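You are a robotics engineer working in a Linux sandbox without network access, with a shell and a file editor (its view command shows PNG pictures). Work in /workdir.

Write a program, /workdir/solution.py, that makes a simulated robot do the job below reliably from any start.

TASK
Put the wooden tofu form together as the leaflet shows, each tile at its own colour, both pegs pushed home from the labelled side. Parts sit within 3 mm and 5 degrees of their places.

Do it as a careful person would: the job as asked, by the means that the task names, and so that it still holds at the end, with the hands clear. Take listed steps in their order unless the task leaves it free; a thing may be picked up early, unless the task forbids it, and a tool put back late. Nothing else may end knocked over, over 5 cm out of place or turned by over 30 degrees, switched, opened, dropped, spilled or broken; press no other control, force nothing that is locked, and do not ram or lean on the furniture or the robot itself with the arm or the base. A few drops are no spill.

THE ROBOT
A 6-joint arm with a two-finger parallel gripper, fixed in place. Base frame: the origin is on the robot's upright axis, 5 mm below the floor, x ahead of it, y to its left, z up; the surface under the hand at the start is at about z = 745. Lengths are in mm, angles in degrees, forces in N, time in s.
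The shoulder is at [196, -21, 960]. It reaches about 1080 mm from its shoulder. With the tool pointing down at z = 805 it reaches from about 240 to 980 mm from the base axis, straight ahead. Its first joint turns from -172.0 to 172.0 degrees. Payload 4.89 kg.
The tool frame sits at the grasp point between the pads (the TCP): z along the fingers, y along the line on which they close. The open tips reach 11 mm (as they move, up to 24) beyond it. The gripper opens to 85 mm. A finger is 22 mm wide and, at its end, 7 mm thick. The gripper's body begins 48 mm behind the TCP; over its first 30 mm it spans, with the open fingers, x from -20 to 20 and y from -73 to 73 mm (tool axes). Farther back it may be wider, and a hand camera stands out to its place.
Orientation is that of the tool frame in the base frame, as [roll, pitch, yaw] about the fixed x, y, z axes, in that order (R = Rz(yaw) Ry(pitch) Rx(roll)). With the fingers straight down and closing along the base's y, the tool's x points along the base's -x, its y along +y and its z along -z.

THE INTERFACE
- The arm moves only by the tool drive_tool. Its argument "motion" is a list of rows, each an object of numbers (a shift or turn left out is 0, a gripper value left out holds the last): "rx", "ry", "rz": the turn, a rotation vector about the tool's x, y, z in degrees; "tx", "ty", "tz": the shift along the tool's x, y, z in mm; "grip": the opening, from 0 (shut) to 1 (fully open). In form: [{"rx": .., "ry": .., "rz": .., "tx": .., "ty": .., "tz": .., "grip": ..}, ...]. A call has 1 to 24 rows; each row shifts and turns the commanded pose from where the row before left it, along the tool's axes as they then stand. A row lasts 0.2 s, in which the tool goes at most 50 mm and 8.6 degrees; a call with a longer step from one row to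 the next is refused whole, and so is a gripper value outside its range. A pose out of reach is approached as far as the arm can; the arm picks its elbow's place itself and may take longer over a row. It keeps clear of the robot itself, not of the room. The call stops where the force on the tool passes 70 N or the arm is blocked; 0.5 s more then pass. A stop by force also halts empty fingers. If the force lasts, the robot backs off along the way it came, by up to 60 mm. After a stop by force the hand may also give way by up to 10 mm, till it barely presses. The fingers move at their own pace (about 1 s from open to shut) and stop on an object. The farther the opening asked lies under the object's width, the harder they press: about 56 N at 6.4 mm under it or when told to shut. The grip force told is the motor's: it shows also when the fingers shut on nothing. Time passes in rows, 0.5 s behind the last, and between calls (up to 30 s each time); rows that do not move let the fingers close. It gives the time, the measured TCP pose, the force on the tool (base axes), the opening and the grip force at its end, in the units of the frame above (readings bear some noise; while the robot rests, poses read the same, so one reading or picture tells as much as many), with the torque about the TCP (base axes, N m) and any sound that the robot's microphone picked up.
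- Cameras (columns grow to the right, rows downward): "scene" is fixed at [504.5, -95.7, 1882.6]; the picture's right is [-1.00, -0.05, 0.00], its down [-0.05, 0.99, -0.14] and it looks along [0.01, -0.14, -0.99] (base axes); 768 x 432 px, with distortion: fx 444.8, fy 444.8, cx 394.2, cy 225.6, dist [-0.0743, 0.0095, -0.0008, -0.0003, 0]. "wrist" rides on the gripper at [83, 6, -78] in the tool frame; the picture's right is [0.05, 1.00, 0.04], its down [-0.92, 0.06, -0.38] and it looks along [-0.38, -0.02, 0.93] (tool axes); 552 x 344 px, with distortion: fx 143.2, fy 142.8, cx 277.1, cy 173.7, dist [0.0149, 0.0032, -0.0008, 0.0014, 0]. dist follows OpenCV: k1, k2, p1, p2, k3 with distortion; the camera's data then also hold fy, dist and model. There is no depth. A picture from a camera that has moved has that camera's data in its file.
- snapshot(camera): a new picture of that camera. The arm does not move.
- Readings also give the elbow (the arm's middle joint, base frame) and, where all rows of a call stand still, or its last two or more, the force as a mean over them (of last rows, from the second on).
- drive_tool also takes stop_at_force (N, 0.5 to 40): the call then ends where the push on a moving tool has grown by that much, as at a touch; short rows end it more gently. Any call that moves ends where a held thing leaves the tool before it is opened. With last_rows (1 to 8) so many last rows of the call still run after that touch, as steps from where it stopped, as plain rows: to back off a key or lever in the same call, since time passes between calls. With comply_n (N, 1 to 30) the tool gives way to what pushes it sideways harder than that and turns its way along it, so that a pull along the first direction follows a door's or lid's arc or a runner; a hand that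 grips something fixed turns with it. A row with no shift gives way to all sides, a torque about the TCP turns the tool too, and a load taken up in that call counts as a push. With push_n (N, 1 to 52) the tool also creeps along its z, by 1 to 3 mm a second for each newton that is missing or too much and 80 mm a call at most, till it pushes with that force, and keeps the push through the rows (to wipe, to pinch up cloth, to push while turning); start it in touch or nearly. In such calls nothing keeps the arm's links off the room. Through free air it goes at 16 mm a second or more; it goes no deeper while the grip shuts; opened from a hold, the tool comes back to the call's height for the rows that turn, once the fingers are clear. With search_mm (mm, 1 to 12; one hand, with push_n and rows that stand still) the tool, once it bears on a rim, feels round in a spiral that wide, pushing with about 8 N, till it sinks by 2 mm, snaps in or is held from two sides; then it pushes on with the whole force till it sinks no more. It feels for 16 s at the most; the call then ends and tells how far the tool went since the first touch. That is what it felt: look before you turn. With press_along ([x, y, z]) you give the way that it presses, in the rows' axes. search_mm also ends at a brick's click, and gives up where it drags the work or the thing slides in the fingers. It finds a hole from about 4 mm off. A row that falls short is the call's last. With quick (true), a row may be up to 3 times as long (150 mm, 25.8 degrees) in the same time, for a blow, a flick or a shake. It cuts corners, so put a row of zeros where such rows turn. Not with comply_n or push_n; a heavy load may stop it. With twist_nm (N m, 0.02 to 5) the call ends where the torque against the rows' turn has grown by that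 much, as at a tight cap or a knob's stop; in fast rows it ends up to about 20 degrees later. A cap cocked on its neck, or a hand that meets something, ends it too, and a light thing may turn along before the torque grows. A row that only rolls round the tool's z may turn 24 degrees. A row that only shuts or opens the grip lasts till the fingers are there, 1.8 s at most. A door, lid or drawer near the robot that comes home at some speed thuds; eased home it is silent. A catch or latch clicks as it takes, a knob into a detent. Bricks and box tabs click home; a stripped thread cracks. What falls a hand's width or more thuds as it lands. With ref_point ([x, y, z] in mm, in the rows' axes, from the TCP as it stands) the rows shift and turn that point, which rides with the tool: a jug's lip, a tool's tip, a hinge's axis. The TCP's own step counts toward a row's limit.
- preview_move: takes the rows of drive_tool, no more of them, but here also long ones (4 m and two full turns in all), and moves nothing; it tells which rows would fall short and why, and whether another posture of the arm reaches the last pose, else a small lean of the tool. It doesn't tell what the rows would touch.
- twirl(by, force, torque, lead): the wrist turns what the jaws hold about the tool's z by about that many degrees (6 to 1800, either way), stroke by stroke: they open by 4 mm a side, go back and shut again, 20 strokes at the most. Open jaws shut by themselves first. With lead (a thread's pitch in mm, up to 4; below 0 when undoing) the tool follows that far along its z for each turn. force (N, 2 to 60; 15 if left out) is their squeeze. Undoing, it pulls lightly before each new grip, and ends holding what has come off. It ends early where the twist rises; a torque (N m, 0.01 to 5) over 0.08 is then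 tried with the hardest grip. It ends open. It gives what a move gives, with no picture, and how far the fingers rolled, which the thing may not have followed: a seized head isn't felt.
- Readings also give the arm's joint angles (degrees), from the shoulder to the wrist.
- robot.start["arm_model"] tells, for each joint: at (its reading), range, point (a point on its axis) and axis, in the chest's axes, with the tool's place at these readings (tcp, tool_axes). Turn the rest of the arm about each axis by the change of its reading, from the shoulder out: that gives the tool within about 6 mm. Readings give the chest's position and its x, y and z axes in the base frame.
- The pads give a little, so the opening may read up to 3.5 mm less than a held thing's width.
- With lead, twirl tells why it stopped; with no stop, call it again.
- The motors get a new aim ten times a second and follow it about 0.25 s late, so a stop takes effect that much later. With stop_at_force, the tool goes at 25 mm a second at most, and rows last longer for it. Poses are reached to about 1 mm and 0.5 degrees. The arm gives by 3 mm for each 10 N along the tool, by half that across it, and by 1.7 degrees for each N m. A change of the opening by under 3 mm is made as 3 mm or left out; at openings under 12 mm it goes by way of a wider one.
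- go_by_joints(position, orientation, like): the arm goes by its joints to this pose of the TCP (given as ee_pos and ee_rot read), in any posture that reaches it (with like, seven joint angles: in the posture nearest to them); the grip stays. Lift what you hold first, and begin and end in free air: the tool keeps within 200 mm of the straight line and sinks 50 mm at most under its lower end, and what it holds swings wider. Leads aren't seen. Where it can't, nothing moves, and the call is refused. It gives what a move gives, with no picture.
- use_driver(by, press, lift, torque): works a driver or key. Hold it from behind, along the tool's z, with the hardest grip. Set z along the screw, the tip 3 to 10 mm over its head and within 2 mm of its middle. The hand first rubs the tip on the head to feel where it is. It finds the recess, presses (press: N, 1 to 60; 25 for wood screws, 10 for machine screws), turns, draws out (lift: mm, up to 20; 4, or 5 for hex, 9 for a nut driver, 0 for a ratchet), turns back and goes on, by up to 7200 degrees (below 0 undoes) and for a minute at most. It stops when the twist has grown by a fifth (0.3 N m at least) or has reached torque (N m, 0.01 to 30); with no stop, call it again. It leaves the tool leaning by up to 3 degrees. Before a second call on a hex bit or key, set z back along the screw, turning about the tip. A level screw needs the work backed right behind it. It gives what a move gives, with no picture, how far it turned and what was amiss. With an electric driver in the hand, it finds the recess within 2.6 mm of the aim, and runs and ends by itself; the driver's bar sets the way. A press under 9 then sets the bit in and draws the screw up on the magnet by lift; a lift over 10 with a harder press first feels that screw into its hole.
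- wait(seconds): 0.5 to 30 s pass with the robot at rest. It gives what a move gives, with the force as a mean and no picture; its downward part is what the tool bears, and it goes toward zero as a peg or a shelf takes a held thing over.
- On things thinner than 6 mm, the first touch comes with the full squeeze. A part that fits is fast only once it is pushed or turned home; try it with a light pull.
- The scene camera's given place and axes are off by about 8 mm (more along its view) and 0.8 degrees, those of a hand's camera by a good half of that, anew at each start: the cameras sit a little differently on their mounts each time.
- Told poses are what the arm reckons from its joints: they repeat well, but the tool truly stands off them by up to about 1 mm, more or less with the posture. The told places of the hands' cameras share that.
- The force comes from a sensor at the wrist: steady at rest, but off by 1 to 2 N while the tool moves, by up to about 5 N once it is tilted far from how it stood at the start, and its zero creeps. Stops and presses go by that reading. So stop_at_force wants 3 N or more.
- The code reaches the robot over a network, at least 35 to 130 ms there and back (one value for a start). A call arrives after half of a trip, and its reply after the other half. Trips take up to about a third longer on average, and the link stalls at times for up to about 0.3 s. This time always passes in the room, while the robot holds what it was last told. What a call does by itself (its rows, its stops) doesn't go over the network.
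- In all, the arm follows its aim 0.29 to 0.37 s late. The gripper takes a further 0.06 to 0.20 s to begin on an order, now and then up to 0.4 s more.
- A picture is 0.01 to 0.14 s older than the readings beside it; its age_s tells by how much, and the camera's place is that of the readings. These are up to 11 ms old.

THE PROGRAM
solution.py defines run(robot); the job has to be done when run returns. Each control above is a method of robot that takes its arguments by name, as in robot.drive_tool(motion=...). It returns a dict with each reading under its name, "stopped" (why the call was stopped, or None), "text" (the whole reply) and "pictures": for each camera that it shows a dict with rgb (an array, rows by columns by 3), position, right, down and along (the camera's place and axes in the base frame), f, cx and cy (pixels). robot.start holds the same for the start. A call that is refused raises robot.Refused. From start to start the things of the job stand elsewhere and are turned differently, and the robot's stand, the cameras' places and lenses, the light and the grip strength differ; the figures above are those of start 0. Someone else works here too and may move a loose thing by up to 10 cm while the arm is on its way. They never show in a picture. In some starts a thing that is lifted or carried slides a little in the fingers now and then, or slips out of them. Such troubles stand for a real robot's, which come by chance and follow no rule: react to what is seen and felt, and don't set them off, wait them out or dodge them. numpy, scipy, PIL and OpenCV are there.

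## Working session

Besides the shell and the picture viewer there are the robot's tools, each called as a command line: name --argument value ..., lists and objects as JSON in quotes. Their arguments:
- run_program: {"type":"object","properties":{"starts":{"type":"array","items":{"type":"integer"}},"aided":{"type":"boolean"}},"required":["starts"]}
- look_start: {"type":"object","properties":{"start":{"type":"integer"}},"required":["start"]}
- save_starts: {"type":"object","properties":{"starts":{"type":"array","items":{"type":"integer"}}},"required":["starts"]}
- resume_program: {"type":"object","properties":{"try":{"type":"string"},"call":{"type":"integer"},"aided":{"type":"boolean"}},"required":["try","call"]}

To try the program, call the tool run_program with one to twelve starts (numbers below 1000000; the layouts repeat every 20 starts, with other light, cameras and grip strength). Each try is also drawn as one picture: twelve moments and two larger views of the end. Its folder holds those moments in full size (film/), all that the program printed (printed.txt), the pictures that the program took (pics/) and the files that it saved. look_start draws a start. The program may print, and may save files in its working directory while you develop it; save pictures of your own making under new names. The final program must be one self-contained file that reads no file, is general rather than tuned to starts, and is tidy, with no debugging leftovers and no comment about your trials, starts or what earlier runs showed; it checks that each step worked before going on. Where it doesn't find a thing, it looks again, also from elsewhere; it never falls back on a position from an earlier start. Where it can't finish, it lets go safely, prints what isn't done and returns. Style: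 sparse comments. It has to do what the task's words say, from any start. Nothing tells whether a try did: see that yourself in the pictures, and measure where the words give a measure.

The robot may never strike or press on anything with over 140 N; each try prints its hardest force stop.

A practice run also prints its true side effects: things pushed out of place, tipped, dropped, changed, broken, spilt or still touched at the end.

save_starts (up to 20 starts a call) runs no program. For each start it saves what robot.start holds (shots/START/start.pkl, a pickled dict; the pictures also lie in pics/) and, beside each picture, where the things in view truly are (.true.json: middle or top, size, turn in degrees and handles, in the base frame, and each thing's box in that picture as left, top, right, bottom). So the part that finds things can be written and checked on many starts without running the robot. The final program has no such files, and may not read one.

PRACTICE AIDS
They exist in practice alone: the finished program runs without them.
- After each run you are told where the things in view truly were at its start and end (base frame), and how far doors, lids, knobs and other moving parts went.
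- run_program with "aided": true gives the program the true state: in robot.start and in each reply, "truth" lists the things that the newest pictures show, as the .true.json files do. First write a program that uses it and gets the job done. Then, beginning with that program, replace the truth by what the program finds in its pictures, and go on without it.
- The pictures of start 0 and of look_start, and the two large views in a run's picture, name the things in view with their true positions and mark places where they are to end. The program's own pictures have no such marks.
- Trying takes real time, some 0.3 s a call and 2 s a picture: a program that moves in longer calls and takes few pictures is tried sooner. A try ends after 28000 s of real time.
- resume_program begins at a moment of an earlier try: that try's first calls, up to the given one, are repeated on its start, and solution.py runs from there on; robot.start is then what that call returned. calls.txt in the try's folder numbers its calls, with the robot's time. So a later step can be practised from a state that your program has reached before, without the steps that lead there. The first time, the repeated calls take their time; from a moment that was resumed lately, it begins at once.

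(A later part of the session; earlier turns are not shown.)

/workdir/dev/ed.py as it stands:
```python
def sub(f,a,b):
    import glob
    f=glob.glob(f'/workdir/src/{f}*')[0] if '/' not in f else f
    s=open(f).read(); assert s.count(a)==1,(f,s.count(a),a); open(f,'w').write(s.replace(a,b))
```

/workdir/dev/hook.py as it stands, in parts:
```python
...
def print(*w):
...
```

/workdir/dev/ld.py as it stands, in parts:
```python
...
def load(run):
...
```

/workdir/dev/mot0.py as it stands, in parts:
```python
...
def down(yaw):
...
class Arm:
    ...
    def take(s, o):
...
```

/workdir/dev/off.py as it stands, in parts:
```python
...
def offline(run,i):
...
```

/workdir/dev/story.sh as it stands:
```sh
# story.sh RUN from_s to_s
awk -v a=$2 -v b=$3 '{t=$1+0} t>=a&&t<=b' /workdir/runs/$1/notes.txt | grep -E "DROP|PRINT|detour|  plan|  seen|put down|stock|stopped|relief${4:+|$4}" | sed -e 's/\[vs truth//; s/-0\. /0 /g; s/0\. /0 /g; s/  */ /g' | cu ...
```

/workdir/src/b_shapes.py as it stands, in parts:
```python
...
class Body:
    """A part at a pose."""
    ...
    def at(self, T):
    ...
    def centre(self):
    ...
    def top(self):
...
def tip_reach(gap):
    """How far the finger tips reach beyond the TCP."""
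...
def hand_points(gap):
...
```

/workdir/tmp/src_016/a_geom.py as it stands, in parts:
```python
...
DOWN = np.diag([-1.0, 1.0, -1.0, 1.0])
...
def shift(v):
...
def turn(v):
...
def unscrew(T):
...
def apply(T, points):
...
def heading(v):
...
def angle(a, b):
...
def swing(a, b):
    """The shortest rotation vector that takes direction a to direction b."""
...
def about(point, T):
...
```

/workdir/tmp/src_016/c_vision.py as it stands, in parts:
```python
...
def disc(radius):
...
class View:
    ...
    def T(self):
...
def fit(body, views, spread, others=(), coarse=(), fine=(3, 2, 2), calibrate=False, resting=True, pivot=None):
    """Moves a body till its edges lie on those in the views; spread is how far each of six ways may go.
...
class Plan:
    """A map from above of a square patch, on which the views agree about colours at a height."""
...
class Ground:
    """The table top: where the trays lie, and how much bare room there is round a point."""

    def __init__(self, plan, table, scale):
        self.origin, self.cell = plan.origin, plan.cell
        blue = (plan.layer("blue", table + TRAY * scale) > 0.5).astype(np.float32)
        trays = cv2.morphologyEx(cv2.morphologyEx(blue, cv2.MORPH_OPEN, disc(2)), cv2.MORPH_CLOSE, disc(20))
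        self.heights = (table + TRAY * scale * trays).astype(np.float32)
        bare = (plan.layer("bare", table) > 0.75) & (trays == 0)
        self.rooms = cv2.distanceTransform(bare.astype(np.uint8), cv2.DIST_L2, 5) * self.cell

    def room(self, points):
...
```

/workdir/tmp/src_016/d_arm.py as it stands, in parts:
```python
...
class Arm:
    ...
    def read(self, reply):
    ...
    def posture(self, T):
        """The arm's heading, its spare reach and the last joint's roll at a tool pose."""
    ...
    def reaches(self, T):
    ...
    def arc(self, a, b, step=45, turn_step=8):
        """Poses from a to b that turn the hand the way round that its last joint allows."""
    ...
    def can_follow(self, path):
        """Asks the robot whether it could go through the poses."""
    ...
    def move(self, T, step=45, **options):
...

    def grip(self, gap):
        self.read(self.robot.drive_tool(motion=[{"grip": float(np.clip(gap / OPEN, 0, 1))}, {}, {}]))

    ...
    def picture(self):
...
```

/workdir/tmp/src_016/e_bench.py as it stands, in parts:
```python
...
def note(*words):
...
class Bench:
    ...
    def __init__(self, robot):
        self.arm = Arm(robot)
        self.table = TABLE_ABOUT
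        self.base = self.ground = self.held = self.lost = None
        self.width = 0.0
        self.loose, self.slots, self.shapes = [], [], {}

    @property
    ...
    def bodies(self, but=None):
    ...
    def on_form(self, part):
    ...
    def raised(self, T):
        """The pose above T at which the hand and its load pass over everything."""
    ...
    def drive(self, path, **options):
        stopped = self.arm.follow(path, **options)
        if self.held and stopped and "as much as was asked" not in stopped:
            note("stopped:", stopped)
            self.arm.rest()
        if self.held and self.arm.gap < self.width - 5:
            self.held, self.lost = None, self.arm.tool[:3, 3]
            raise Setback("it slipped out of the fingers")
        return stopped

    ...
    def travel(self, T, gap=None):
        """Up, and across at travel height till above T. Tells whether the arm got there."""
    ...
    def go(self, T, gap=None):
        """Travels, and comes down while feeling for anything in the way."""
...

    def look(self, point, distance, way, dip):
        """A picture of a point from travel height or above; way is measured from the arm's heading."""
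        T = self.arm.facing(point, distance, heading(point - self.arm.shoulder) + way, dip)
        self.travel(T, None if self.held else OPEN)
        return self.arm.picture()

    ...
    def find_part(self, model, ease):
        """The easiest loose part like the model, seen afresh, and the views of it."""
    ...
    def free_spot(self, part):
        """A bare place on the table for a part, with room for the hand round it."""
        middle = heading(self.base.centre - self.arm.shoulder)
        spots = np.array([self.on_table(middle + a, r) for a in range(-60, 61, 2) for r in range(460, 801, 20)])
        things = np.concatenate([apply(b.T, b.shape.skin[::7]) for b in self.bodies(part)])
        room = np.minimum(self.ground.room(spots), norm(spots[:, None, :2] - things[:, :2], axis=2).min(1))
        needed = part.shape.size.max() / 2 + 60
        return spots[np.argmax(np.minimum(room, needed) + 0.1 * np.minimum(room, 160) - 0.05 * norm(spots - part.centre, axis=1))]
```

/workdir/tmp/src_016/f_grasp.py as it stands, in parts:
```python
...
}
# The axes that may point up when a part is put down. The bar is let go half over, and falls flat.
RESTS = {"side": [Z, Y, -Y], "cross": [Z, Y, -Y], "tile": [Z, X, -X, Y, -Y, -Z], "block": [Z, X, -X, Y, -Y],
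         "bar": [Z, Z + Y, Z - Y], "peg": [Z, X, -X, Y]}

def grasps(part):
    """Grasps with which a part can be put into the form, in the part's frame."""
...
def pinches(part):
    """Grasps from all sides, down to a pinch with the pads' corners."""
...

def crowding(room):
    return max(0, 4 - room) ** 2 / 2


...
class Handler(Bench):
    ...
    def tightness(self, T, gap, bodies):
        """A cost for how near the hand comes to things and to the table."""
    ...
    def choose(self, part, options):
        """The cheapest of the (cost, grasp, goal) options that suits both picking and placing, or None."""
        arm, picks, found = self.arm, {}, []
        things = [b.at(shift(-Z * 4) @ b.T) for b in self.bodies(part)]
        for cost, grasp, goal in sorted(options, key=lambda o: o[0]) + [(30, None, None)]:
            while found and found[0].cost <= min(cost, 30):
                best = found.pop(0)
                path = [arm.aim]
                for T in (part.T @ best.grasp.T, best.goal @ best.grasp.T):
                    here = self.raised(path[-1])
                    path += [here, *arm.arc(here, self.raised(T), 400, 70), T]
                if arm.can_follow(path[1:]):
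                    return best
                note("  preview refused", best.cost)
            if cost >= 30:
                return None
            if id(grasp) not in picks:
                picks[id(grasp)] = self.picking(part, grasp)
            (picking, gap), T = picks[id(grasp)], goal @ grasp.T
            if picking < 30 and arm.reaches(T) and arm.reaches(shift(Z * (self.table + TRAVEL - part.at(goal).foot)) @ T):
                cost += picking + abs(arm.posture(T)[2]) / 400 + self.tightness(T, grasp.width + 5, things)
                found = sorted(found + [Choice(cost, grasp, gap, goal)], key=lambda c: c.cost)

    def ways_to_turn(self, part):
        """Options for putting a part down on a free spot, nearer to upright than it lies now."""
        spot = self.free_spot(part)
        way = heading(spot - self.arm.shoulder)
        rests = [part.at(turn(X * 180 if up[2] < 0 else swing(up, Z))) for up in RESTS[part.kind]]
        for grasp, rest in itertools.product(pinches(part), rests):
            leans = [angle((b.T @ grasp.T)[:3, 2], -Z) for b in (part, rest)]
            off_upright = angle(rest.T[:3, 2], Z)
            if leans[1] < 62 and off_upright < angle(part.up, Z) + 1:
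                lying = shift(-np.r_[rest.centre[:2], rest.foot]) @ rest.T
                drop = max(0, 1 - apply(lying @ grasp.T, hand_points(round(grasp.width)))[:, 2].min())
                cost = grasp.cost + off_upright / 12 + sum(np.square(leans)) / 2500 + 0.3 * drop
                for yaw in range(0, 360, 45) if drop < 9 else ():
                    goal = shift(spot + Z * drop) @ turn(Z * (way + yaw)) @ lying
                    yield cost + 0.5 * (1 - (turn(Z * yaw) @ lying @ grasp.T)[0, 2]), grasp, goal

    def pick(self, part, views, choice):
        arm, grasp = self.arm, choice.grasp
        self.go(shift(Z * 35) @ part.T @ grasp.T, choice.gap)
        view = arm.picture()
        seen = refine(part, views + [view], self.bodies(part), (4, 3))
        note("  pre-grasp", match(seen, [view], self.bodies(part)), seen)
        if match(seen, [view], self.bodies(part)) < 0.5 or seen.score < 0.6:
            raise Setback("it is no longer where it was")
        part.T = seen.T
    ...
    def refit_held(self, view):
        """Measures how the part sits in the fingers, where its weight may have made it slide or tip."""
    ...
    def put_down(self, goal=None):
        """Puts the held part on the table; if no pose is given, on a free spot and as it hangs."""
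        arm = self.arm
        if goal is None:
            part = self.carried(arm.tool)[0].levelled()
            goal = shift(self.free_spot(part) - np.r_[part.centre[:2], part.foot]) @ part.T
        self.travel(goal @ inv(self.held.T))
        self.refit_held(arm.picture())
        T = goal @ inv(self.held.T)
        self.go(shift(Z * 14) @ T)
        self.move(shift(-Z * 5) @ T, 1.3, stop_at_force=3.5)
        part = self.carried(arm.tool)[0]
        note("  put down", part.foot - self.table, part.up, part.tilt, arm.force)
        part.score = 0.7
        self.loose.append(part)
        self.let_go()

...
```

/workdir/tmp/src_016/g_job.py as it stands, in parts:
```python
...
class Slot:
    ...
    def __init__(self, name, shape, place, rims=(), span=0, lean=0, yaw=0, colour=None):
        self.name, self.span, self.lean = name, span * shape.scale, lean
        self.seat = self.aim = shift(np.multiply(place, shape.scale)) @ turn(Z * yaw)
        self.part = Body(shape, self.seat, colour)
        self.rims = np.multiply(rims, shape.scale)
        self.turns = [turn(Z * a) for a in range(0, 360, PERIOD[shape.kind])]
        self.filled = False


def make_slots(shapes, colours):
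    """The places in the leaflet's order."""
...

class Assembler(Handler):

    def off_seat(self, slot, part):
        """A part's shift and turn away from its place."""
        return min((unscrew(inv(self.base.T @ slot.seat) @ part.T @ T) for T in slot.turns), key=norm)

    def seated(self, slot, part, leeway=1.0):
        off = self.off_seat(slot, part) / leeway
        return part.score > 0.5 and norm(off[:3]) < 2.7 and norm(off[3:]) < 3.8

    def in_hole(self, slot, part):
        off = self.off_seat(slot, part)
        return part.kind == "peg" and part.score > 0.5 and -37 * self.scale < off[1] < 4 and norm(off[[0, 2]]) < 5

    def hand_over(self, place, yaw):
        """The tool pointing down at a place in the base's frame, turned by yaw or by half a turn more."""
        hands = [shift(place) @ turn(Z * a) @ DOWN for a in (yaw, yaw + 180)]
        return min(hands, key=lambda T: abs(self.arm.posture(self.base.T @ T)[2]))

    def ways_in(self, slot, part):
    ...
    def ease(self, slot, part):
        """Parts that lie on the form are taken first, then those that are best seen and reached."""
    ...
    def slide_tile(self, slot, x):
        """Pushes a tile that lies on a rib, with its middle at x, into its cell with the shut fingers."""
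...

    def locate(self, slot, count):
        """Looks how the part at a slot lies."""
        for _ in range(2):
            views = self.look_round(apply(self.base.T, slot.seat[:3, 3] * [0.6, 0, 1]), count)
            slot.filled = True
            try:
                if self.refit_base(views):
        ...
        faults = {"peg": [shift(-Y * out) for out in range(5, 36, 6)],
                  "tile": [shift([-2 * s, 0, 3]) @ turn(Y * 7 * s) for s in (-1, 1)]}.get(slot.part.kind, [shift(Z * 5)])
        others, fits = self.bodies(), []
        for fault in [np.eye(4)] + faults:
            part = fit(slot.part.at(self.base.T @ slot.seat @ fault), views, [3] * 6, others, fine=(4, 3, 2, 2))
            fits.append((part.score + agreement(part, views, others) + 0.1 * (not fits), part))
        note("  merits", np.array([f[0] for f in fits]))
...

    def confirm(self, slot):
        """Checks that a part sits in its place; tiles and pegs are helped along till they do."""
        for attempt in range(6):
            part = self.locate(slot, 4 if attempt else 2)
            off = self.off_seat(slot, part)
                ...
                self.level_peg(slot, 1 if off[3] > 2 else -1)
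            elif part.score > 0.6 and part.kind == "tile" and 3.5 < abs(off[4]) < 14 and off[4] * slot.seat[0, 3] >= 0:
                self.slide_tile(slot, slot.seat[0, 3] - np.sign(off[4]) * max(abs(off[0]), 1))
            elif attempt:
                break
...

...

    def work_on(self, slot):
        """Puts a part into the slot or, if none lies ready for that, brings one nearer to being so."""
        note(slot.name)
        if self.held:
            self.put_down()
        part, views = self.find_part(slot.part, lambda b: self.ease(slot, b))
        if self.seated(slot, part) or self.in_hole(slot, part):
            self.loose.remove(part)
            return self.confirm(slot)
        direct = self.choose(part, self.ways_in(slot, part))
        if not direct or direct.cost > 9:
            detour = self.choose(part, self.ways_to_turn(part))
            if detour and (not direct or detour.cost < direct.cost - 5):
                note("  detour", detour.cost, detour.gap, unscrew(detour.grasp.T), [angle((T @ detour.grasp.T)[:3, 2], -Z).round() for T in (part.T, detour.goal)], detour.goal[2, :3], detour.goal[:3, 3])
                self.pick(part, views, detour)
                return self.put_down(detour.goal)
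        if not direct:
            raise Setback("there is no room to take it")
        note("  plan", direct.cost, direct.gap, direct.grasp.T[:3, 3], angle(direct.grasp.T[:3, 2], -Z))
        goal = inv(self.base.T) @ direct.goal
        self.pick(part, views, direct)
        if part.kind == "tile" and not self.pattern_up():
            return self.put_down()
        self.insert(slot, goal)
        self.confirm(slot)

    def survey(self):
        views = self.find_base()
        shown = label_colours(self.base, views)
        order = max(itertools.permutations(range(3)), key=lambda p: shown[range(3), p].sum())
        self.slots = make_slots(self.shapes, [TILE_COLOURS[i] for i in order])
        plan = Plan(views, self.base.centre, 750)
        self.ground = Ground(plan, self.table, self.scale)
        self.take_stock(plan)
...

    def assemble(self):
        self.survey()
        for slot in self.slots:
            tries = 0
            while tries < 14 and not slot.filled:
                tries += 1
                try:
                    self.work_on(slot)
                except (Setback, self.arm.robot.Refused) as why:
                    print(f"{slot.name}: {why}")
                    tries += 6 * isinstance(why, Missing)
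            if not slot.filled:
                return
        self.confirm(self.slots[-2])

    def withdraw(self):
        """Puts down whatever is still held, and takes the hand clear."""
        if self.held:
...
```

```bash
cd /workdir; W=125 sh dev/story.sh 017_start4 990 1600 | grep -v relief | head -14; for s in 14 15 1; do echo == $s; grep -E "DROP|PRINT|detour" runs/017_start$s/notes.txt | sed -e 's/-0\. /0 /g; s/0\. /0 /g; s/  */ /g; s/detour \([0-9.]*\) [^]]*\]/detour \1/; s/\[[^[]*\]$//; s/ out of the fingers//; s/PRINT //' | grep -v DROP | cut -c1-70 | paste -sd'|' | cut -c1-1900; done
```

```text
994s p105 seen 0.97 [0 0 1.] 0.00 7.33 [-0.1 -0.19 -0.4 ] y-0.3 t0/0]
994s p105 plan 0.05 25.69 [ 0 0 45.62] 0.00
1023s p106 DROP 11 19 -18.69
1027s p106 PRINT cross board: it slipped out of the fingers
1040s p110 stock False cross 0.82 [0 0 1.] [171.1 118.61 17.54] y20.0 t6/0]
1047s p112 seen 0.80 [0 0 1.] 11.76 25.32 [169.27 119.45 18.63] y20.6 t12/0]
1047s p112 plan 20.01 25.69 [47.92 0 45.62] 0.00
1436s p123 PRINT cross board: it doesn't go in
1447s p124 PRINT cross board: the hand met something on its way down
1457s p125 PRINT cross board: the hand met something on its way down
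1467s p126 PRINT cross board: the hand met something on its way down
1477s p127 PRINT cross board: the hand met something on its way down
1488s p128 PRINT cross board: the hand met something on its way down
1498s p129 PRINT cross board: the hand met something on its way down
== 14
245s p40 green tile: it slipped|305s p52 red tile: it slipped|440s p68 yellow tile: it slipped|759s p93 cross board: it doesn't go in|1023s p107 cross board: it doesn't go in|1299s p121 cross board: it doesn't go in|1564s p135 cross board: it doesn't go in|1838s p149 cross board: it doesn't go in|2099s p163 cross board: it doesn't go in|2344s p177 cross board: it doesn't go in|2625s p191 cross board: it doesn't go in|2892s p205 cross board: it doesn't go in|3197s p227 cross board: it slipped|3562s p269 press bar: it slipped|3595s p276 press bar: the fingers met something beside it|3689s p286 locking peg: it slipped|3797s p304 detour 0.89 [(4.0), (7.0)] [0 0 1.] |3928s p318 The tofu form is put together.
== 15
185s p48 mould side: it slipped|268s p61 detour 8.71 [(38.0), (53.0)] [0 0 1.] |433s p74 green tile: it slipped|560s p90 red tile: it slipped|687s p106 yellow tile: it slipped|869s p128 cross board: it slipped|1251s p170 press block: it slipped|1273s p176 detour 8.81 [(7.0), (15.0)] [0 1. 0.] |1325s p180 detour 3.97 [(30.0), (60.0)] [0 0 1.] |1501s p198 detour 15.17 [(48.0), (37.0)] [1. 0 0.] |1525s p199 locking peg: the fingers didn't close on it|1823s p231 The tofu form is put together.
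== 1
110s p25 mould side: it slipped|131s p31 detour 8.72 [(0.0), (0.0)] [0 1. 0.] |164s p33 mould side: the hand met something on its way down|174s p34 mould side: the hand met something on its way down|184s p35 mould side: the hand met something on its way down|194s p36 mould side: the hand met something on its way down|284s p46 detour 8.98 [(0.0), (0.0)] [0 1. 0.] |312s p48 mould side: it slipped|334s p54 detour 9.17 [(38.0), (53.0)] [0 0 1.] |417s p59 mould side: it slipped|437s p65 detour 9.17 [(38.0), (53.0)] [0 0 1.] |574s p77 green tile: it is no longer where it was|616s p83 green tile: it slipped|763s p99 red tile: it slipped|858s p113 red tile: it slipped|994s p134 yellow tile: it slipped|1038s p142 yellow tile: it slipped|1121s p158 detour 10.90 [(45.0), (45.0)] [0 1. 0.] |1155s p159 yellow tile: it slipped|1203s p167 yellow tile: it slipped|1247s p174 yellow tile: the fingers didn't close on it|1482s p193 cross board: it doesn't go in|1700s p209 cross board: it slipped|1881s p230 cross board: it slipped|1899s p236 detour 11.86 [(20.0), (15.0)] [0 1. 0.] |1952s p240 detour 9.39 [(0.0), (0.0)] [0 1. 0.] |2000s p244 detour 9.61 [(8.0), (7.0)] [0 1. 0.] |2050s p248 detour 9.31 [(0.0), (0.0)] [0 1. 0.] |2099s p252 detour 9.20 [(0.0), (0.0)] [0 1. 0.] |2148s p256 detour 9.36 [(0.0), (0.0)] [0 1. 0.] |2197s p260 detour 8.93 [(0.0), (0.0)] [0 1. 0.] |2246s p264 detour 9.30 [(0.0), (0.0)] [0 1. 0.] |2295s p268 detour 9.44 [(0.0), (0.0)] [0 1. 0.] |2344s p272 detour 9.61 [(7.0), (7.0)] [0 1. 0.] |2394s p276 detour 9.52 [(0.0), (0.0)] [0 1. 0.] |2444s p280 detour 9.59 [(0.0), (0.0)] [0 1. 0.] |2492s p284 detour 9.24 [(0.0), (0.0)] [0 1. 0.] |2533s p286 FAILED cross board|2535s p286 Not in place: cross board, press block, press block, press 
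```

```bash
cd /workdir && cat > dev/tr.py <<'E'
# tr.py RUN name i j .. : truth in the base's frame
import sys,pickle,numpy as np
np.set_printoptions(suppress=True,precision=0)
d=pickle.load(open(f'/workdir/runs/{sys.argv[1]}/log.pkl','rb'))
for i in map(int,sys.argv[3:]):
    l=d['log'][i];T=np.linalg.inv(l['bodies'][0][2])
    print(i,[f"{T[:3,:3]@t['centre']+T[:3,3]} t{t['tilt']}" for t in l['truth'] if sys.argv[2] in t['name']])
E
python3 dev/tr.py 017_start14 side 36 48 64 76 80 93 205 222;python3 dev/tr.py 017_start1 side 72 130 180 193 205; python3 dev/tr.py 017_start4 side 36 46 53 61 72 81 102 110; grep -E "feel" runs/017_start14/notes.txt | awk '{t=$1+0} t>=540&&t<=620' | cut -c1-130 | head -5; W=150 sh dev/story.sh 017_start1 131 215 "held|gap"|head -12;  W=150 sh dev/story.sh 017_start1 334 420 "held|gap|SOUND"; W=150 sh dev/story.sh 017_start1 1121 1290 "held|gap|SOUND"
```

```text
36 ['[  0. -31.  46.] t0', '[-0. 31. 46.] t0']
48 ['[  1. -31.  47.] t0', '[ 1. 36. 47.] t15']
64 ['[ -0. -31.  46.] t0', '[ 0. 36. 46.] t15']
76 ['[  0. -31.  46.] t0', '[ 1. 36. 46.] t15']
80 ['[  0. -31.  46.] t0', '[ 0. 36. 46.] t15']
93 ['[  0. -31.  46.] t0', '[-0. 37. 46.] t15']
205 ['[ -0. -31.  46.] t0', '[-0. 36. 46.] t15']
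222 ['[ -0. -31.  46.] t0', '[ 1. 31. 46.] t0']
72 ['[ 0. 32. 42.] t15', '[ -1. -28.  58.] t2']
130 ['[ 0. 33. 42.] t15', '[ -0. -28.  41.] t0']
180 ['[ 2. 33. 42.] t15', '[  2. -28.  41.] t0']
193 ['[ 1. 33. 42.] t15', '[  1. -28.  41.] t0']
205 ['[-0. 28. 41.] t0', '[ -0. -27.  41.] t0']
36 ['[-0. 29. 43.] t0', '[ -1. -29.  43.] t0']
46 ['[ 0. 34. 44.] t13', '[ -0. -35.  43.] t15']
53 ['[ 0. 34. 43.] t15', '[ -0. -35.  43.] t15']
61 ['[ 1. 48. 30.] t90', '[ -0. -30.  43.] t0']
72 ['[ 1. 49. 30.] t90', '[ -0. -29.  43.] t0']
81 ['[ 0. 49. 30.] t90', '[ -0. -29.  43.] t0']
102 ['[ 0. 49. 29.] t90', '[ -0. -30.  42.] t0']
110 ['[ 0. 50. 30.] t90', '[ -0. -24.  43.] t15']
568s p85   feel 0 [-0.27 0.72 22.31] [-0.1 0.9 27.01] [-0.6 -0.5 0.4] [ 0.07 -0.09 0. ]
573s p85   feel 1 [-0.02 0.28 22.19] [ 0.15 0.42 26.26] [0.3 0.4 0.7] [-0.06 0.02 0. ]
579s p85   feel 2 [ 0.37 -0.21 22.65] [ 0.54 -0.04 27.25] [-0.8 -0.7 2.2] [ 0.07 -0.11 -0.01]
588s p86   feel 3 [ 0.31 0.5 22.47] [ 0.41 0.66 26.96] [ 0.2 -0.6 0.7] [ 0.1 0.02 -0.01]
593s p86   feel 4 [-0.42 -0.32 22.63] [-0.33 -0.11 27.66] [ 0.4 -0.7 0.2] [0.09 0.03 0.01]
131s p31 seen 0.84 [0 1. -0.] 0.01 24.52 [-0.16 0.02 0.68] y0.3 t0/90]
131s p31 detour 8.72 62.49 [ 0 16.8 23.24 90 0 0 ] [(0.0), (0.0)] [0 1. 0.] [ 693.82 -382.64 752.07]
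149s p32 gap 46.50 46.49 44.50 [-0.35 -0.16 0.66]
156s p33 held 0.16 0.87 0.87 [-0.02 0.17 0 0 0.03]
164s p33 PRINT mould side: the hand met something on its way down
166s p34 held 0.16 0.76 0.76 [-0.01 -0.02 0 0 -0.04]
174s p34 PRINT mould side: the hand met something on its way down
176s p35 held 0.16 0.72 0.72 [ 0.1 -0.03 0 0 -0.02]
184s p35 PRINT mould side: the hand met something on its way down
186s p36 held 0.16 0.66 0.66 [ 0.08 -0.03 0 0 -0.09]
194s p36 PRINT mould side: the hand met something on its way down
197s p37 held 0.16 0.56 0.56 [ 0.27 -0.05 0 0 -0.06]
334s p54 seen 0.98 [0 1. -0.] 0.00 0.17 [0.32 0.15 0.32] y0.4 t0/90]
334s p54 detour 9.17 49.06 [ 0 20.21 41.06 95.85 -95.85 47.27] [(38.0), (53.0)] [0 0 1.] [ 705.14 -362.49 746.49]
352s p55 gap 45.50 45.56 43.20 [ 0 -1.35 4.42]
360s p56 held 0.16 0.75 0.75 [-0.4 0.32 0.01 0 0.15]
371s p56 put down 5.09 [0 0 1.] 0.15 [0.5 1.4 1.1]
383s p58 seen 0.98 [0 0 1.] 0.00 0.02 [-0.33 -0.44 -0.25] y-0.2 t0/0]
383s p58 plan 0.04 25.30 [ 0 0 52.19] 0.00
404s p59 gap 9.20 9.30 44.60 [-0.38 -0.8 0.31]
412s p59 DROP 17 21 0.00
417s p59 PRINT mould side: it slipped out of the fingers
1121s p158 seen 0.91 [ 0 0 -1.] 0.00 0.18 [ 0.41 -0.67 0.24] y0.3 t0/180]
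1121s p158 detour 10.90 61.09 [ 0 7.45 -13.89 35.18 35.18 -84.92] [(45.0), (45.0)] [0 1. 0.] [ 595.57 -301.12 769.03]
1147s p159 gap 45.20 45.09 42.90 [-0.74 -1.98 1.47]
1150s p159 SOUND heard: thud
1154s p159 stopped: stopped in row 17: the held thing left the tool; the commanded pose is now the measured one
1155s p159 PRINT yellow tile: it slipped out of the fingers
1169s p163 stock False tile 0.95 [0 0 1.] [-0.34 -0.19 -0.01] y-1.1 t34/34]
1174s p165 seen 0.99 [0 0 1.] 33.45 -0.97 [-0.39 -0.16 -0.32] y-0.7 t33/34]
1174s p165 plan 1.49 61.09 [ 0 0 25.72] 0.00
1190s p166 gap 45.20 45.09 43.30 [0.09 0.42 0.6 ]
1194s p167 held 0.16 0.75 0.75 [-1.1 0.2 0 0 0.06]
1194s p167 relief 6.87 6.87
1201s p167 stopped: stopped in row 8: the held thing left the tool; the commanded pose is now the measured one
1203s p167 PRINT yellow tile: it slipped out of the fingers
1214s p171 stock False tile 0.95 [0 0 1.] [-0.44 -0.39 0.03] y0.2 t8/9]
1220s p173 seen 0.99 [0 0 1.] 7.36 19.07 [-0.63 -0.47 0.03] y0.4 t7/9]
1220s p173 plan 6.62 61.09 [ 0 0 29.43] 0.00
1242s p174 gap 15.50 45.09 28.10 [-1.9 1.38 10.2 ]
1247s p174 PRINT yellow tile: the fingers didn't close on it
1254s p176 stock False tile 0.91 [ 0 0 1.] [ 0.49 0.26 -0.07] y-0.2 t0/0]
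1254s p176 seen 0.46 [0 0 1.] 7.59 19.16 [-6.67 7.55 3.21] y-0.9 t8/0]
1260s p178 seen 0.95 [0 0 1.] 0.00 18.63 [ 0.26 -0.13 -0.3 ] y-0.5 t0/0]
1269s p182 seen 0.98 [0 0 1.] 0.00 7.52 [-0.28 0.03 0.47] y-0.1 t0/0]
1269s p182 plan 0.19 25.30 [ 0 0 44.75] 0.00
1285s p183 gap 9.20 9.30 45.00 [ 0.24 -0.47 -0.05]
```

```bash
cd /workdir; SC=1 C=2 python3 dev/ld.py 017_start1 33 34 37 38; awk '{t=$1+0} t>=197&&t<=285' runs/017_start1/notes.txt | cut -c1-140 | head -8
```

```text
197s p37   held 0.16 0.56 0.56 [ 0.27 -0.05 -0. -0. -0.06]
206s p37   put down 13.84 [-0. 1. -0.] 0.20 [ 0. -0.2 1.1]
218s p39   seen 0.98 [0. 0. 1.] 0.01 7.93 [vs truth [0.09 0.03 0.67] y-0.5 t0/0]
218s p39   plan 0.03 25.30 [ 0. 0. 52.19] 0.00
232s p40   pre-grasp 0.98 [vs truth [ 0.18 -0.17 0.59] y-0.5 t0/0]
236s p40   at grasp [-0.17 1.09 0.34 -0.1 0.3 -0.21]
238s p40   gap 9.20 9.30 45.10 [-0.46 -0.46 0.77]
246s p41   held 0.16 0.76 0.76 [-0.46 0.23 0. 0. 0.07]
```

View /workdir/tmp/o.png

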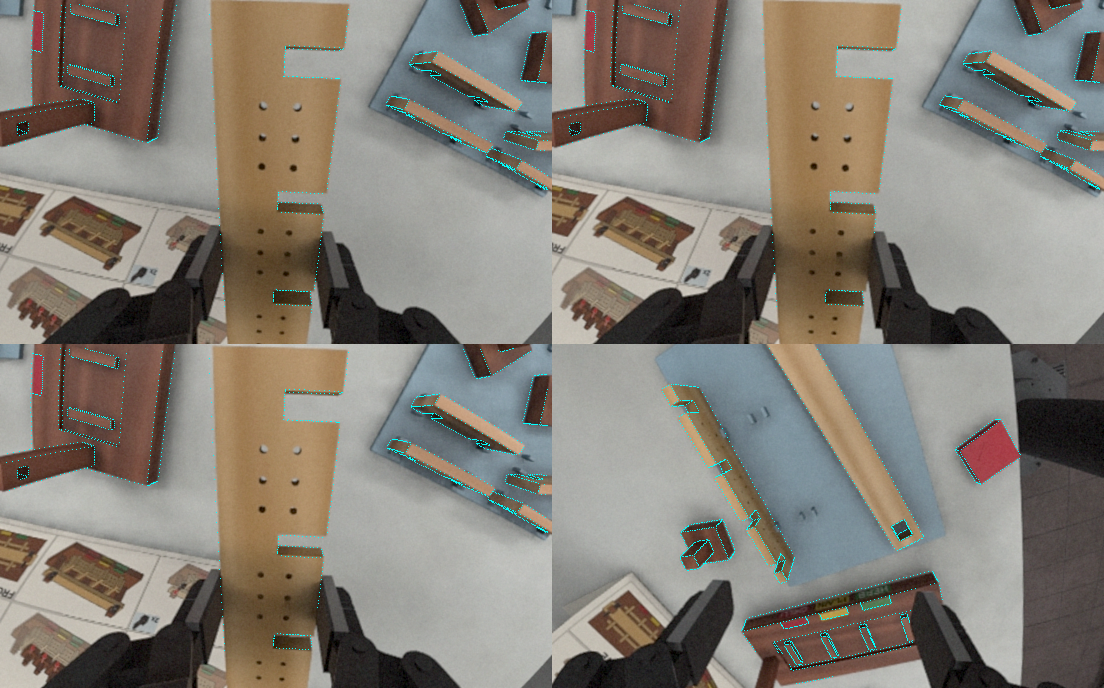

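```bash
cd /workdir && cat > tmp/e.py <<'E'
exec(open('dev/ed.py').read())
# ground
sub('c','''    def __init__(self, plan, table, scale):
        self.origin, self.cell = plan.origin, plan.cell''','''    def __init__(self, plan, table, scale, shoulder):
        self.origin, self.cell = plan.origin, plan.cell''')
sub('c','''        self.rooms = cv2.distanceTransform(bare.astype(np.uint8), cv2.DIST_L2, 5) * self.cell
''','''        # The leaflet stands at the back, and its white margin looks like bare table.
        near = norm(np.indices(bare.shape).T * self.cell + self.origin - shoulder[:2], axis=2) < 660
        unprinted = bare | near | (cv2.dilate(trays, disc(20)) > 0)
        rooms = [cv2.distanceTransform(m.astype(np.uint8), cv2.DIST_L2, 5) * self.cell for m in (bare, unprinted)]
        self.rooms = np.minimum(rooms[0], rooms[1] - 35)
''')
# arm
sub('d','''    def grip(self, gap):''','''    def go_by_joints(self, T):
        """Goes to a pose in a posture like the one that the arm began in."""
        like = [float(self.posture(T)[0]), *self.robot.start["joint angles"][1:6], 0]
        turns = Rotation.from_matrix(T[:3, :3]).as_euler("xyz", degrees=True)
        self.read(self.robot.go_by_joints(position=T[:3, 3].tolist(), orientation=turns.tolist(), like=like))
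        self.aim = self.tool

    def grip(self, gap):''')
# bench
sub('e','''        self.loose, self.slots, self.shapes = [], [], {}
''','''        self.loose, self.slots, self.bad_spots, self.shapes = [], [], [], {}
''')
sub('e','''    def look(self, point, distance, way, dip):''','''    def can_visit(self, T):
        here = self.raised(self.arm.aim)
        way = [here, *self.arm.arc(here, self.raised(T), 400, 70)]
        return self.arm.can_follow(way + [T] + way[::-1])

    def unfold(self):
        """Frees an arm whose straight way back to the base is barred by the robot's own body."""
        T = self.raised(shift(self.base.centre) @ turn(Z * heading(self.base.centre - self.arm.shoulder)) @ DOWN)
        if not self.can_visit(T):
            note("  unfold")
            self.move(self.raised(self.arm.aim), 25)
            self.arm.go_by_joints(shift(Z * 60) @ T)

    def look(self, point, distance, way, dip):''')
sub('e','''        needed = part.shape.size.max() / 2 + 60
''','''        room -= sum(30 * (norm(spots - bad, axis=1) < 90) for bad in self.bad_spots)
        needed = part.shape.size.max() / 2 + 60
''')
# grasp
sub('f','''# The axes that may point up when a part is put down. The bar is let go half over, and falls flat.
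RESTS = {"side": [Z, Y, -Y], "cross": [Z, Y, -Y], "tile": [Z, X, -X, Y, -Y, -Z], "block": [Z, X, -X, Y, -Y],
         "bar": [Z, Z + Y, Z - Y], "peg": [Z, X, -X, Y]}''','''# The axes that may point up when a part is put down, by the quarter turns that it then still needs.
# The bar is let go half over, and falls flat.
RESTS = {"side": [[Z], [Y, -Y]], "cross": [[Z], [X, -X], [Y, -Y]], "tile": [[Z], [X, -X, Y, -Y], [-Z]],
         "block": [[Z], [X, -X, Y, -Y]], "bar": [[Z, Z + Y, Z - Y]], "peg": [[Z], [X, -X, Y]]}''')
sub('f','''        arm, picks, found = self.arm, {}, []
        things = [b.at(shift(-Z * 4) @ b.T) for b in self.bodies(part)]
        for cost, grasp, goal in sorted(options, key=lambda o: o[0]) + [(30, None, None)]:
            while found and found[0].cost <= min(cost, 30):
                best = found.pop(0)
                path = [arm.aim]
                for T in (part.T @ best.grasp.T, best.goal @ best.grasp.T):
                    here = self.raised(path[-1])
                    path += [here, *arm.arc(here, self.raised(T), 400, 70), T]
                if arm.can_follow(path[1:]):
                    return best
                note("  preview refused", best.cost)
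''','''        arm, picks, visits, found = self.arm, {}, {}, []
        things = [b.at(shift(-Z * 4) @ b.T) for b in self.bodies(part)]

        def allowed(T):
            key = tuple((T[:3] * [1, 0, 6, 0.04]).round().flat)
            if key not in visits:
                visits[key] = self.can_visit(T)
                note("  preview refused") if not visits[key] else 0
            return visits[key]

        for cost, grasp, goal in sorted(options, key=lambda o: o[0]) + [(30, None, None)]:
            while found and found[0].cost <= min(cost, 30):
                best = found.pop(0)
                if allowed(part.T @ best.grasp.T) and allowed(best.goal @ best.grasp.T):
                    return best
''')
s=open('src/f_grasp.py').read()
a,b=s.index('    def ways_to_turn'),s.index('    def pick(self')
s=s[:a]+'''    def leaning_in(self, spot, way, part):
        """The cost of reaching a spot with the hand leaning half over toward a heading."""
        hands = [shift(spot + Z * 30) @ turn(Z * way) @ turn(Y * 45) @ turn(Z * flip) @ DOWN for flip in (0, 180)]
        return min([10] + [self.tightness(T, 60, self.bodies(part)) for T in hands
                           if self.arm.reaches(shift(Z * 90) @ T) and self.can_visit(T)])

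    def ways_to_turn(self, part, spot):
        """Options for putting a part down on a spot, nearer to upright or at least easier to take."""
        way, needed = heading(spot - self.arm.shoulder), turns_needed(part)
        onward = [self.leaning_in(spot, way + yaw, part) for yaw in range(0, 360, 45)]
        ways = list(pinches(part))
        for left, up in [(n, up) for n, ups in enumerate(RESTS[part.kind][:needed + 1]) for up in ups]:
            rest = part.at(turn(X * 180 if up[2] < 0 else swing(up, Z)))
            lying = shift(-np.r_[rest.centre[:2], rest.foot]) @ rest.T
            places = []
            for yaw in range(0, 360, 45):
                T = shift(spot) @ turn(Z * (way + yaw)) @ lying
                cost = 3 * left + 9 * (0 < left == needed) + rest.tilt / 12
                cost += max(0, 20 - self.ground.room(apply(T, part.shape.corners)).min()) / 5
                places.append((cost + (left == 1) * onward[round((heading(T[:3, 2]) - way) / 45) % 8], T))
            for grasp in ways:
                leans = [angle((T @ grasp.T)[:3, 2], -Z) for T in (part.T, lying)]
                if leans[1] < 62:
                    drop = max(0, 1 - apply(lying @ grasp.T, hand_points(round(grasp.width)))[:, 2].min())
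                    for cost, T in places if drop < 9 else ():
                        outward = (turn(Z * -way) @ T @ grasp.T)[0, 2]
                        cost += grasp.cost + sum(np.square(leans)) / 2500 + 0.3 * drop + 0.5 * (1 - outward)
                        yield cost, grasp, shift(Z * drop) @ T

'''+s[b:]
open('src/f_grasp.py','w').write(s)
sub('f','''def crowding(room):''','''def turns_needed(part):
    rests = RESTS[part.kind]
    return next((n for n, ups in enumerate(rests) if (part.up == ups).all(1).any()), len(rests))


def crowding(room):''')
sub('f','''        self.travel(goal @ inv(self.held.T))
        self.refit_held(arm.picture())
        T = goal @ inv(self.held.T)
        self.go(shift(Z * 14) @ T)
''','''        self.travel(goal @ inv(self.held.T))
        self.refit_held(arm.picture())
        T = goal @ inv(self.held.T)
        try:
            self.go(shift(Z * 14) @ T)
        except Setback:
            self.bad_spots.append(goal[:3, 3])
            raise
''')
# job
sub('g','''        self.filled = False


def make''','''        self.filled, self.tries = False, 0


def make''')
sub('g','''class Assembler(Handler):

''','''class Assembler(Handler):
    """Fills the slots in their order, and takes up again whatever goes wrong."""

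    def __init__(self, robot):
        super().__init__(robot)
        self.shaken = False

''')
sub('g','''    def hand_over(self, place, yaw):''','''    def at_cell(self, slot, part):
        off = self.off_seat(slot, part)
        return part.kind == "tile" and part.score > 0.6 and (abs(off) < [34, 6, 10, 6, 16, 10]).all()

    def hand_over(self, place, yaw):''')
sub('g','''    def locate(self, slot, count):
        """Looks how the part at a slot lies."""''','''    def drag_tile(self, slot, x):
        """Draws a tile off an outer rib, where no finger fits behind it, with the shut fingers on its top."""
        way = np.sign(slot.seat[0, 3] - x)
        T = self.base.T @ shift([x + way * 22, 0, 32 * self.scale + tip_reach(0)]) @ turn(Z * 90 * (1 + way)) @ DOWN
        self.go(shift(Z * 15) @ T, 0)
        if self.move(shift(-Z * 3) @ T, 1.3, stop_at_force=3):
            self.drive([self.arm.aim] * 5, push_n=3)
            self.move(shift(self.base.T[:3, 0] * (slot.seat[0, 3] - x + 2 * way)) @ self.arm.aim, 1.5, push_n=3)
            note("  dragged", unscrew(inv(T) @ self.arm.tool)[:3], self.arm.force)

    def straighten(self, slot):
        """Sets a leaning side upright by closing the fingers on it."""
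        hands = [(g.cost, self.base.T @ slot.seat @ g.T) for g in grasps(slot.part)]
        _, T = min(hands, key=lambda h: h[0] + self.tightness(h[1], 45, self.bodies()) + 99 * (not self.arm.reaches(h[1])))
        self.go(shift(Z * 28) @ T, 45)
        if not self.move(T, 3, stop_at_force=4):
            self.arm.grip(0)
            note("  straightened", self.arm.gap)
            self.arm.grip(16)

    def locate(self, slot, count, guess=None):
        """Looks how the part at a slot lies."""''')
sub('g','''                  "tile": [shift([-2 * s, 0, 3]) @ turn(Y * 7 * s) for s in (-1, 1)]}.get(slot.part.kind, [shift(Z * 5)])
        others, fits = self.bodies(), []
        for fault in [np.eye(4)] + faults:
            part = fit(slot.part.at(self.base.T @ slot.seat @ fault), views, [3] * 6, others, fine=(4, 3, 2, 2))
''','''                  "side": [shift(Z * 5)] + [about(Z * 3, turn(X * a)) @ shift(Z) for a in (-15, -7, 7, 15)],
                  "tile": [shift([-2 * s, 0, 3]) @ turn(Y * 7 * s) for s in (-1, 1)]}.get(slot.part.kind, [shift(Z * 5)])
        others, fits = self.bodies(), []
        for T in [self.base.T @ slot.seat @ fault for fault in [np.eye(4)] + faults] + ([guess.T] if guess else []):
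            part = fit(slot.part.at(T), views, [3] * 6, others, fine=(4, 3, 2, 2))
''')
sub('g','''    def confirm(self, slot):
        """Checks that a part sits in its place; tiles and pegs are helped along till they do."""
        for attempt in range(6):
            part = self.locate(slot, 4 if attempt else 2)''','''    def confirm(self, slot, part=None):
        """Checks that a part sits in its place; sides, tiles and pegs are helped along till they do."""
        for attempt in range(6):
            part = self.locate(slot, 4 if attempt else 2, part)''')
sub('g','''            elif part.score > 0.6 and part.kind == "tile" and 3.5 < abs(off[4]) < 14 and off[4] * slot.seat[0, 3] >= 0:
                self.slide_tile(slot, slot.seat[0, 3] - np.sign(off[4]) * max(abs(off[0]), 1))
''','''            elif self.at_cell(slot, part) and (abs(off[4]) > 3.5 or abs(off[0]) > 15):
                x = slot.seat[0, 3] + (off[0] if abs(off[0]) > 3 else -np.sign(off[4]) * max(abs(off[0]), 1))
                (self.drag_tile if abs(x) > 60 * self.scale else self.slide_tile)(slot, x)
            elif part.kind == "side" and part.score > 0.5 and 3 < abs(off[3]) < 22:
                self.straighten(slot)
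''')
s=open('src/g_job.py').read()
a,b=s.index('    def work_on'),s.index('        if not direct:\n            raise')
s=s[:a]+'''    def work_on(self, slot):
        """Puts a part into the slot or, if none lies ready for that, brings one nearer to being so."""
        note(slot.name)
        self.unfold()
        if self.held:
            self.put_down()
        part, views = self.find_part(slot.part, lambda b: self.ease(slot, b))
        direct = self.choose(part, self.ways_in(slot, part))
        handy = direct and direct.cost < 9
        nearly_in = self.seated(slot, part, 5 if part.kind == "side" else 1) or self.in_hole(slot, part)
        if (self.at_cell(slot, part) and not handy) if part.kind == "tile" else nearly_in:
            self.loose.remove(part)
            return self.confirm(slot, part)
        # Till a cross board holds them, a light knock tips the sides.
        unsteady = self.shaken and not any(s.filled for s in self.slots if s.part.kind == "cross")
        if unsteady and not self.on_form(part):
            for side in [s for s in self.slots[:2] if s.filled]:
                self.confirm(side)
            self.shaken = False
            return
        if unsteady or not handy:
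            spot = self.free_spot(part)
            detour = self.choose(part, self.ways_to_turn(part, spot))
            if not detour or detour.cost > 12 and norm(part.centre - spot) < 90:
                self.bad_spots.append(spot)
            if detour and (not direct or detour.cost < direct.cost + (5 if unsteady else -5)):
                note("  detour", detour.cost, detour.gap, unscrew(detour.grasp.T), [angle((T @ detour.grasp.T)[:3, 2], -Z).round() for T in (part.T, detour.goal)], detour.goal[2, :3], detour.goal[:3, 3])
                self.pick(part, views, detour)
                return self.put_down(detour.goal)
'''+s[b:]
a,b=s.index('    def assemble'),s.index('    def withdraw')
s=s[:a]+'''    def assemble(self):
        self.survey()
        while slot := next((s for s in self.slots if not s.filled), None):
            slot.tries += 1
            if slot.tries > 20:
                return
            try:
                self.work_on(slot)
            except (Setback, self.arm.robot.Refused) as why:
                print(f"{slot.name}: {why}")
                slot.tries += 9 * isinstance(why, Missing)
                self.shaken = True
            if slot.filled:
                self.bad_spots = []
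        self.confirm(self.slots[-2])

'''+s[b:]
open('src/g_job.py','w').write(s)
sub('g','Ground(plan, self.table, self.scale)','Ground(plan, self.table, self.scale, self.arm.shoulder)')
E
python3 tmp/e.py && sh dev/build.sh dev && python3 --version
cat > dev/t8.py <<'E'
# planner-only regrasp chains
exec(open('/workdir/dev/off.py').read())
r=np.random.default_rng(1)
for run in sys.argv[1:]:
    V=load(run)[:23];j=offline(run,47);g=Ground(Plan(V[5:23],j.base.centre,750),j.table,j.scale,j.arm.shoulder);del V
    out=[]
    for kind,fall in (('tile',X*180),('cross',X*90),('side',X*90),('block',X*90),('peg',Y*90),('peg',Y*180),('bar',X*90)):
        j=offline(run,47);j.ground=g
        if kind=='side':
            for s in j.slots: s.filled=False
        p=Body(j.shapes[kind],turn(Z*r.uniform(0,360))@turn(fall),'red' if kind=='tile' else None)
        p.T=shift(j.base.centre+np.r_[r.uniform(-250,250,2),0])@p.T
        p.T=shift(j.free_spot(p)-np.r_[p.centre[:2],p.foot])@p.T;j.loose.append(p);chain=[];t=time.time()
        for n in range(6):
            spot=j.free_spot(p);d=j.choose(p,j.ways_to_turn(p,spot))
            if not d or d.cost>12 and norm(p.centre-spot)<90: j.bad_spots.append(spot)
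            chain.append(f'{d.cost:.0f}' if d else '-')
            if d:
                p.T=d.goal
                if p.T[2,2]>.6: break
        else: chain.append('FAIL')
        out.append(kind+' '+','.join(chain))
    print(run,' | '.join(out),round(time.time()-t),flush=True)
E
(python3 dev/t8.py 016_start2 016_start3 016_start5 016_start7 > tmp/1.txt 2>&1 &) ; timeout 570 python3 dev/t8.py 016_start12 016_start17 016_start18 016_start19; cat tmp/1.txt
```

```text
Python 3.13.15
016_start12 tile 7,3 | cross 6,2 | side 9 | block 2 | peg 9 | peg 6,6 | bar 9 1
016_start17 tile 6,3 | cross 9 | side 9 | block 3 | peg 13,8 | peg 6,6 | bar 10 1
016_start18 tile 7,3 | cross 8 | side 13,11 | block 2 | peg 8 | peg 6,5 | bar 5 1
016_start19 tile 7,4 | cross 9 | side 13,11 | block 3 | peg 6 | peg 6,6 | bar 5 1
016_start2 tile 6,4 | cross 6,2 | side 13 | block 3 | peg 8 | peg 6,7 | bar 9 1
016_start3 tile 6,4 | cross 6,2 | side 10 | block 2 | peg 13,13,13,13,13,13,FAIL | peg 6,8 | bar 9 1
016_start5 tile 7,4 | cross 6,2 | side 13,10 | block 2 | peg 8 | peg 6,6 | bar 5 1
```

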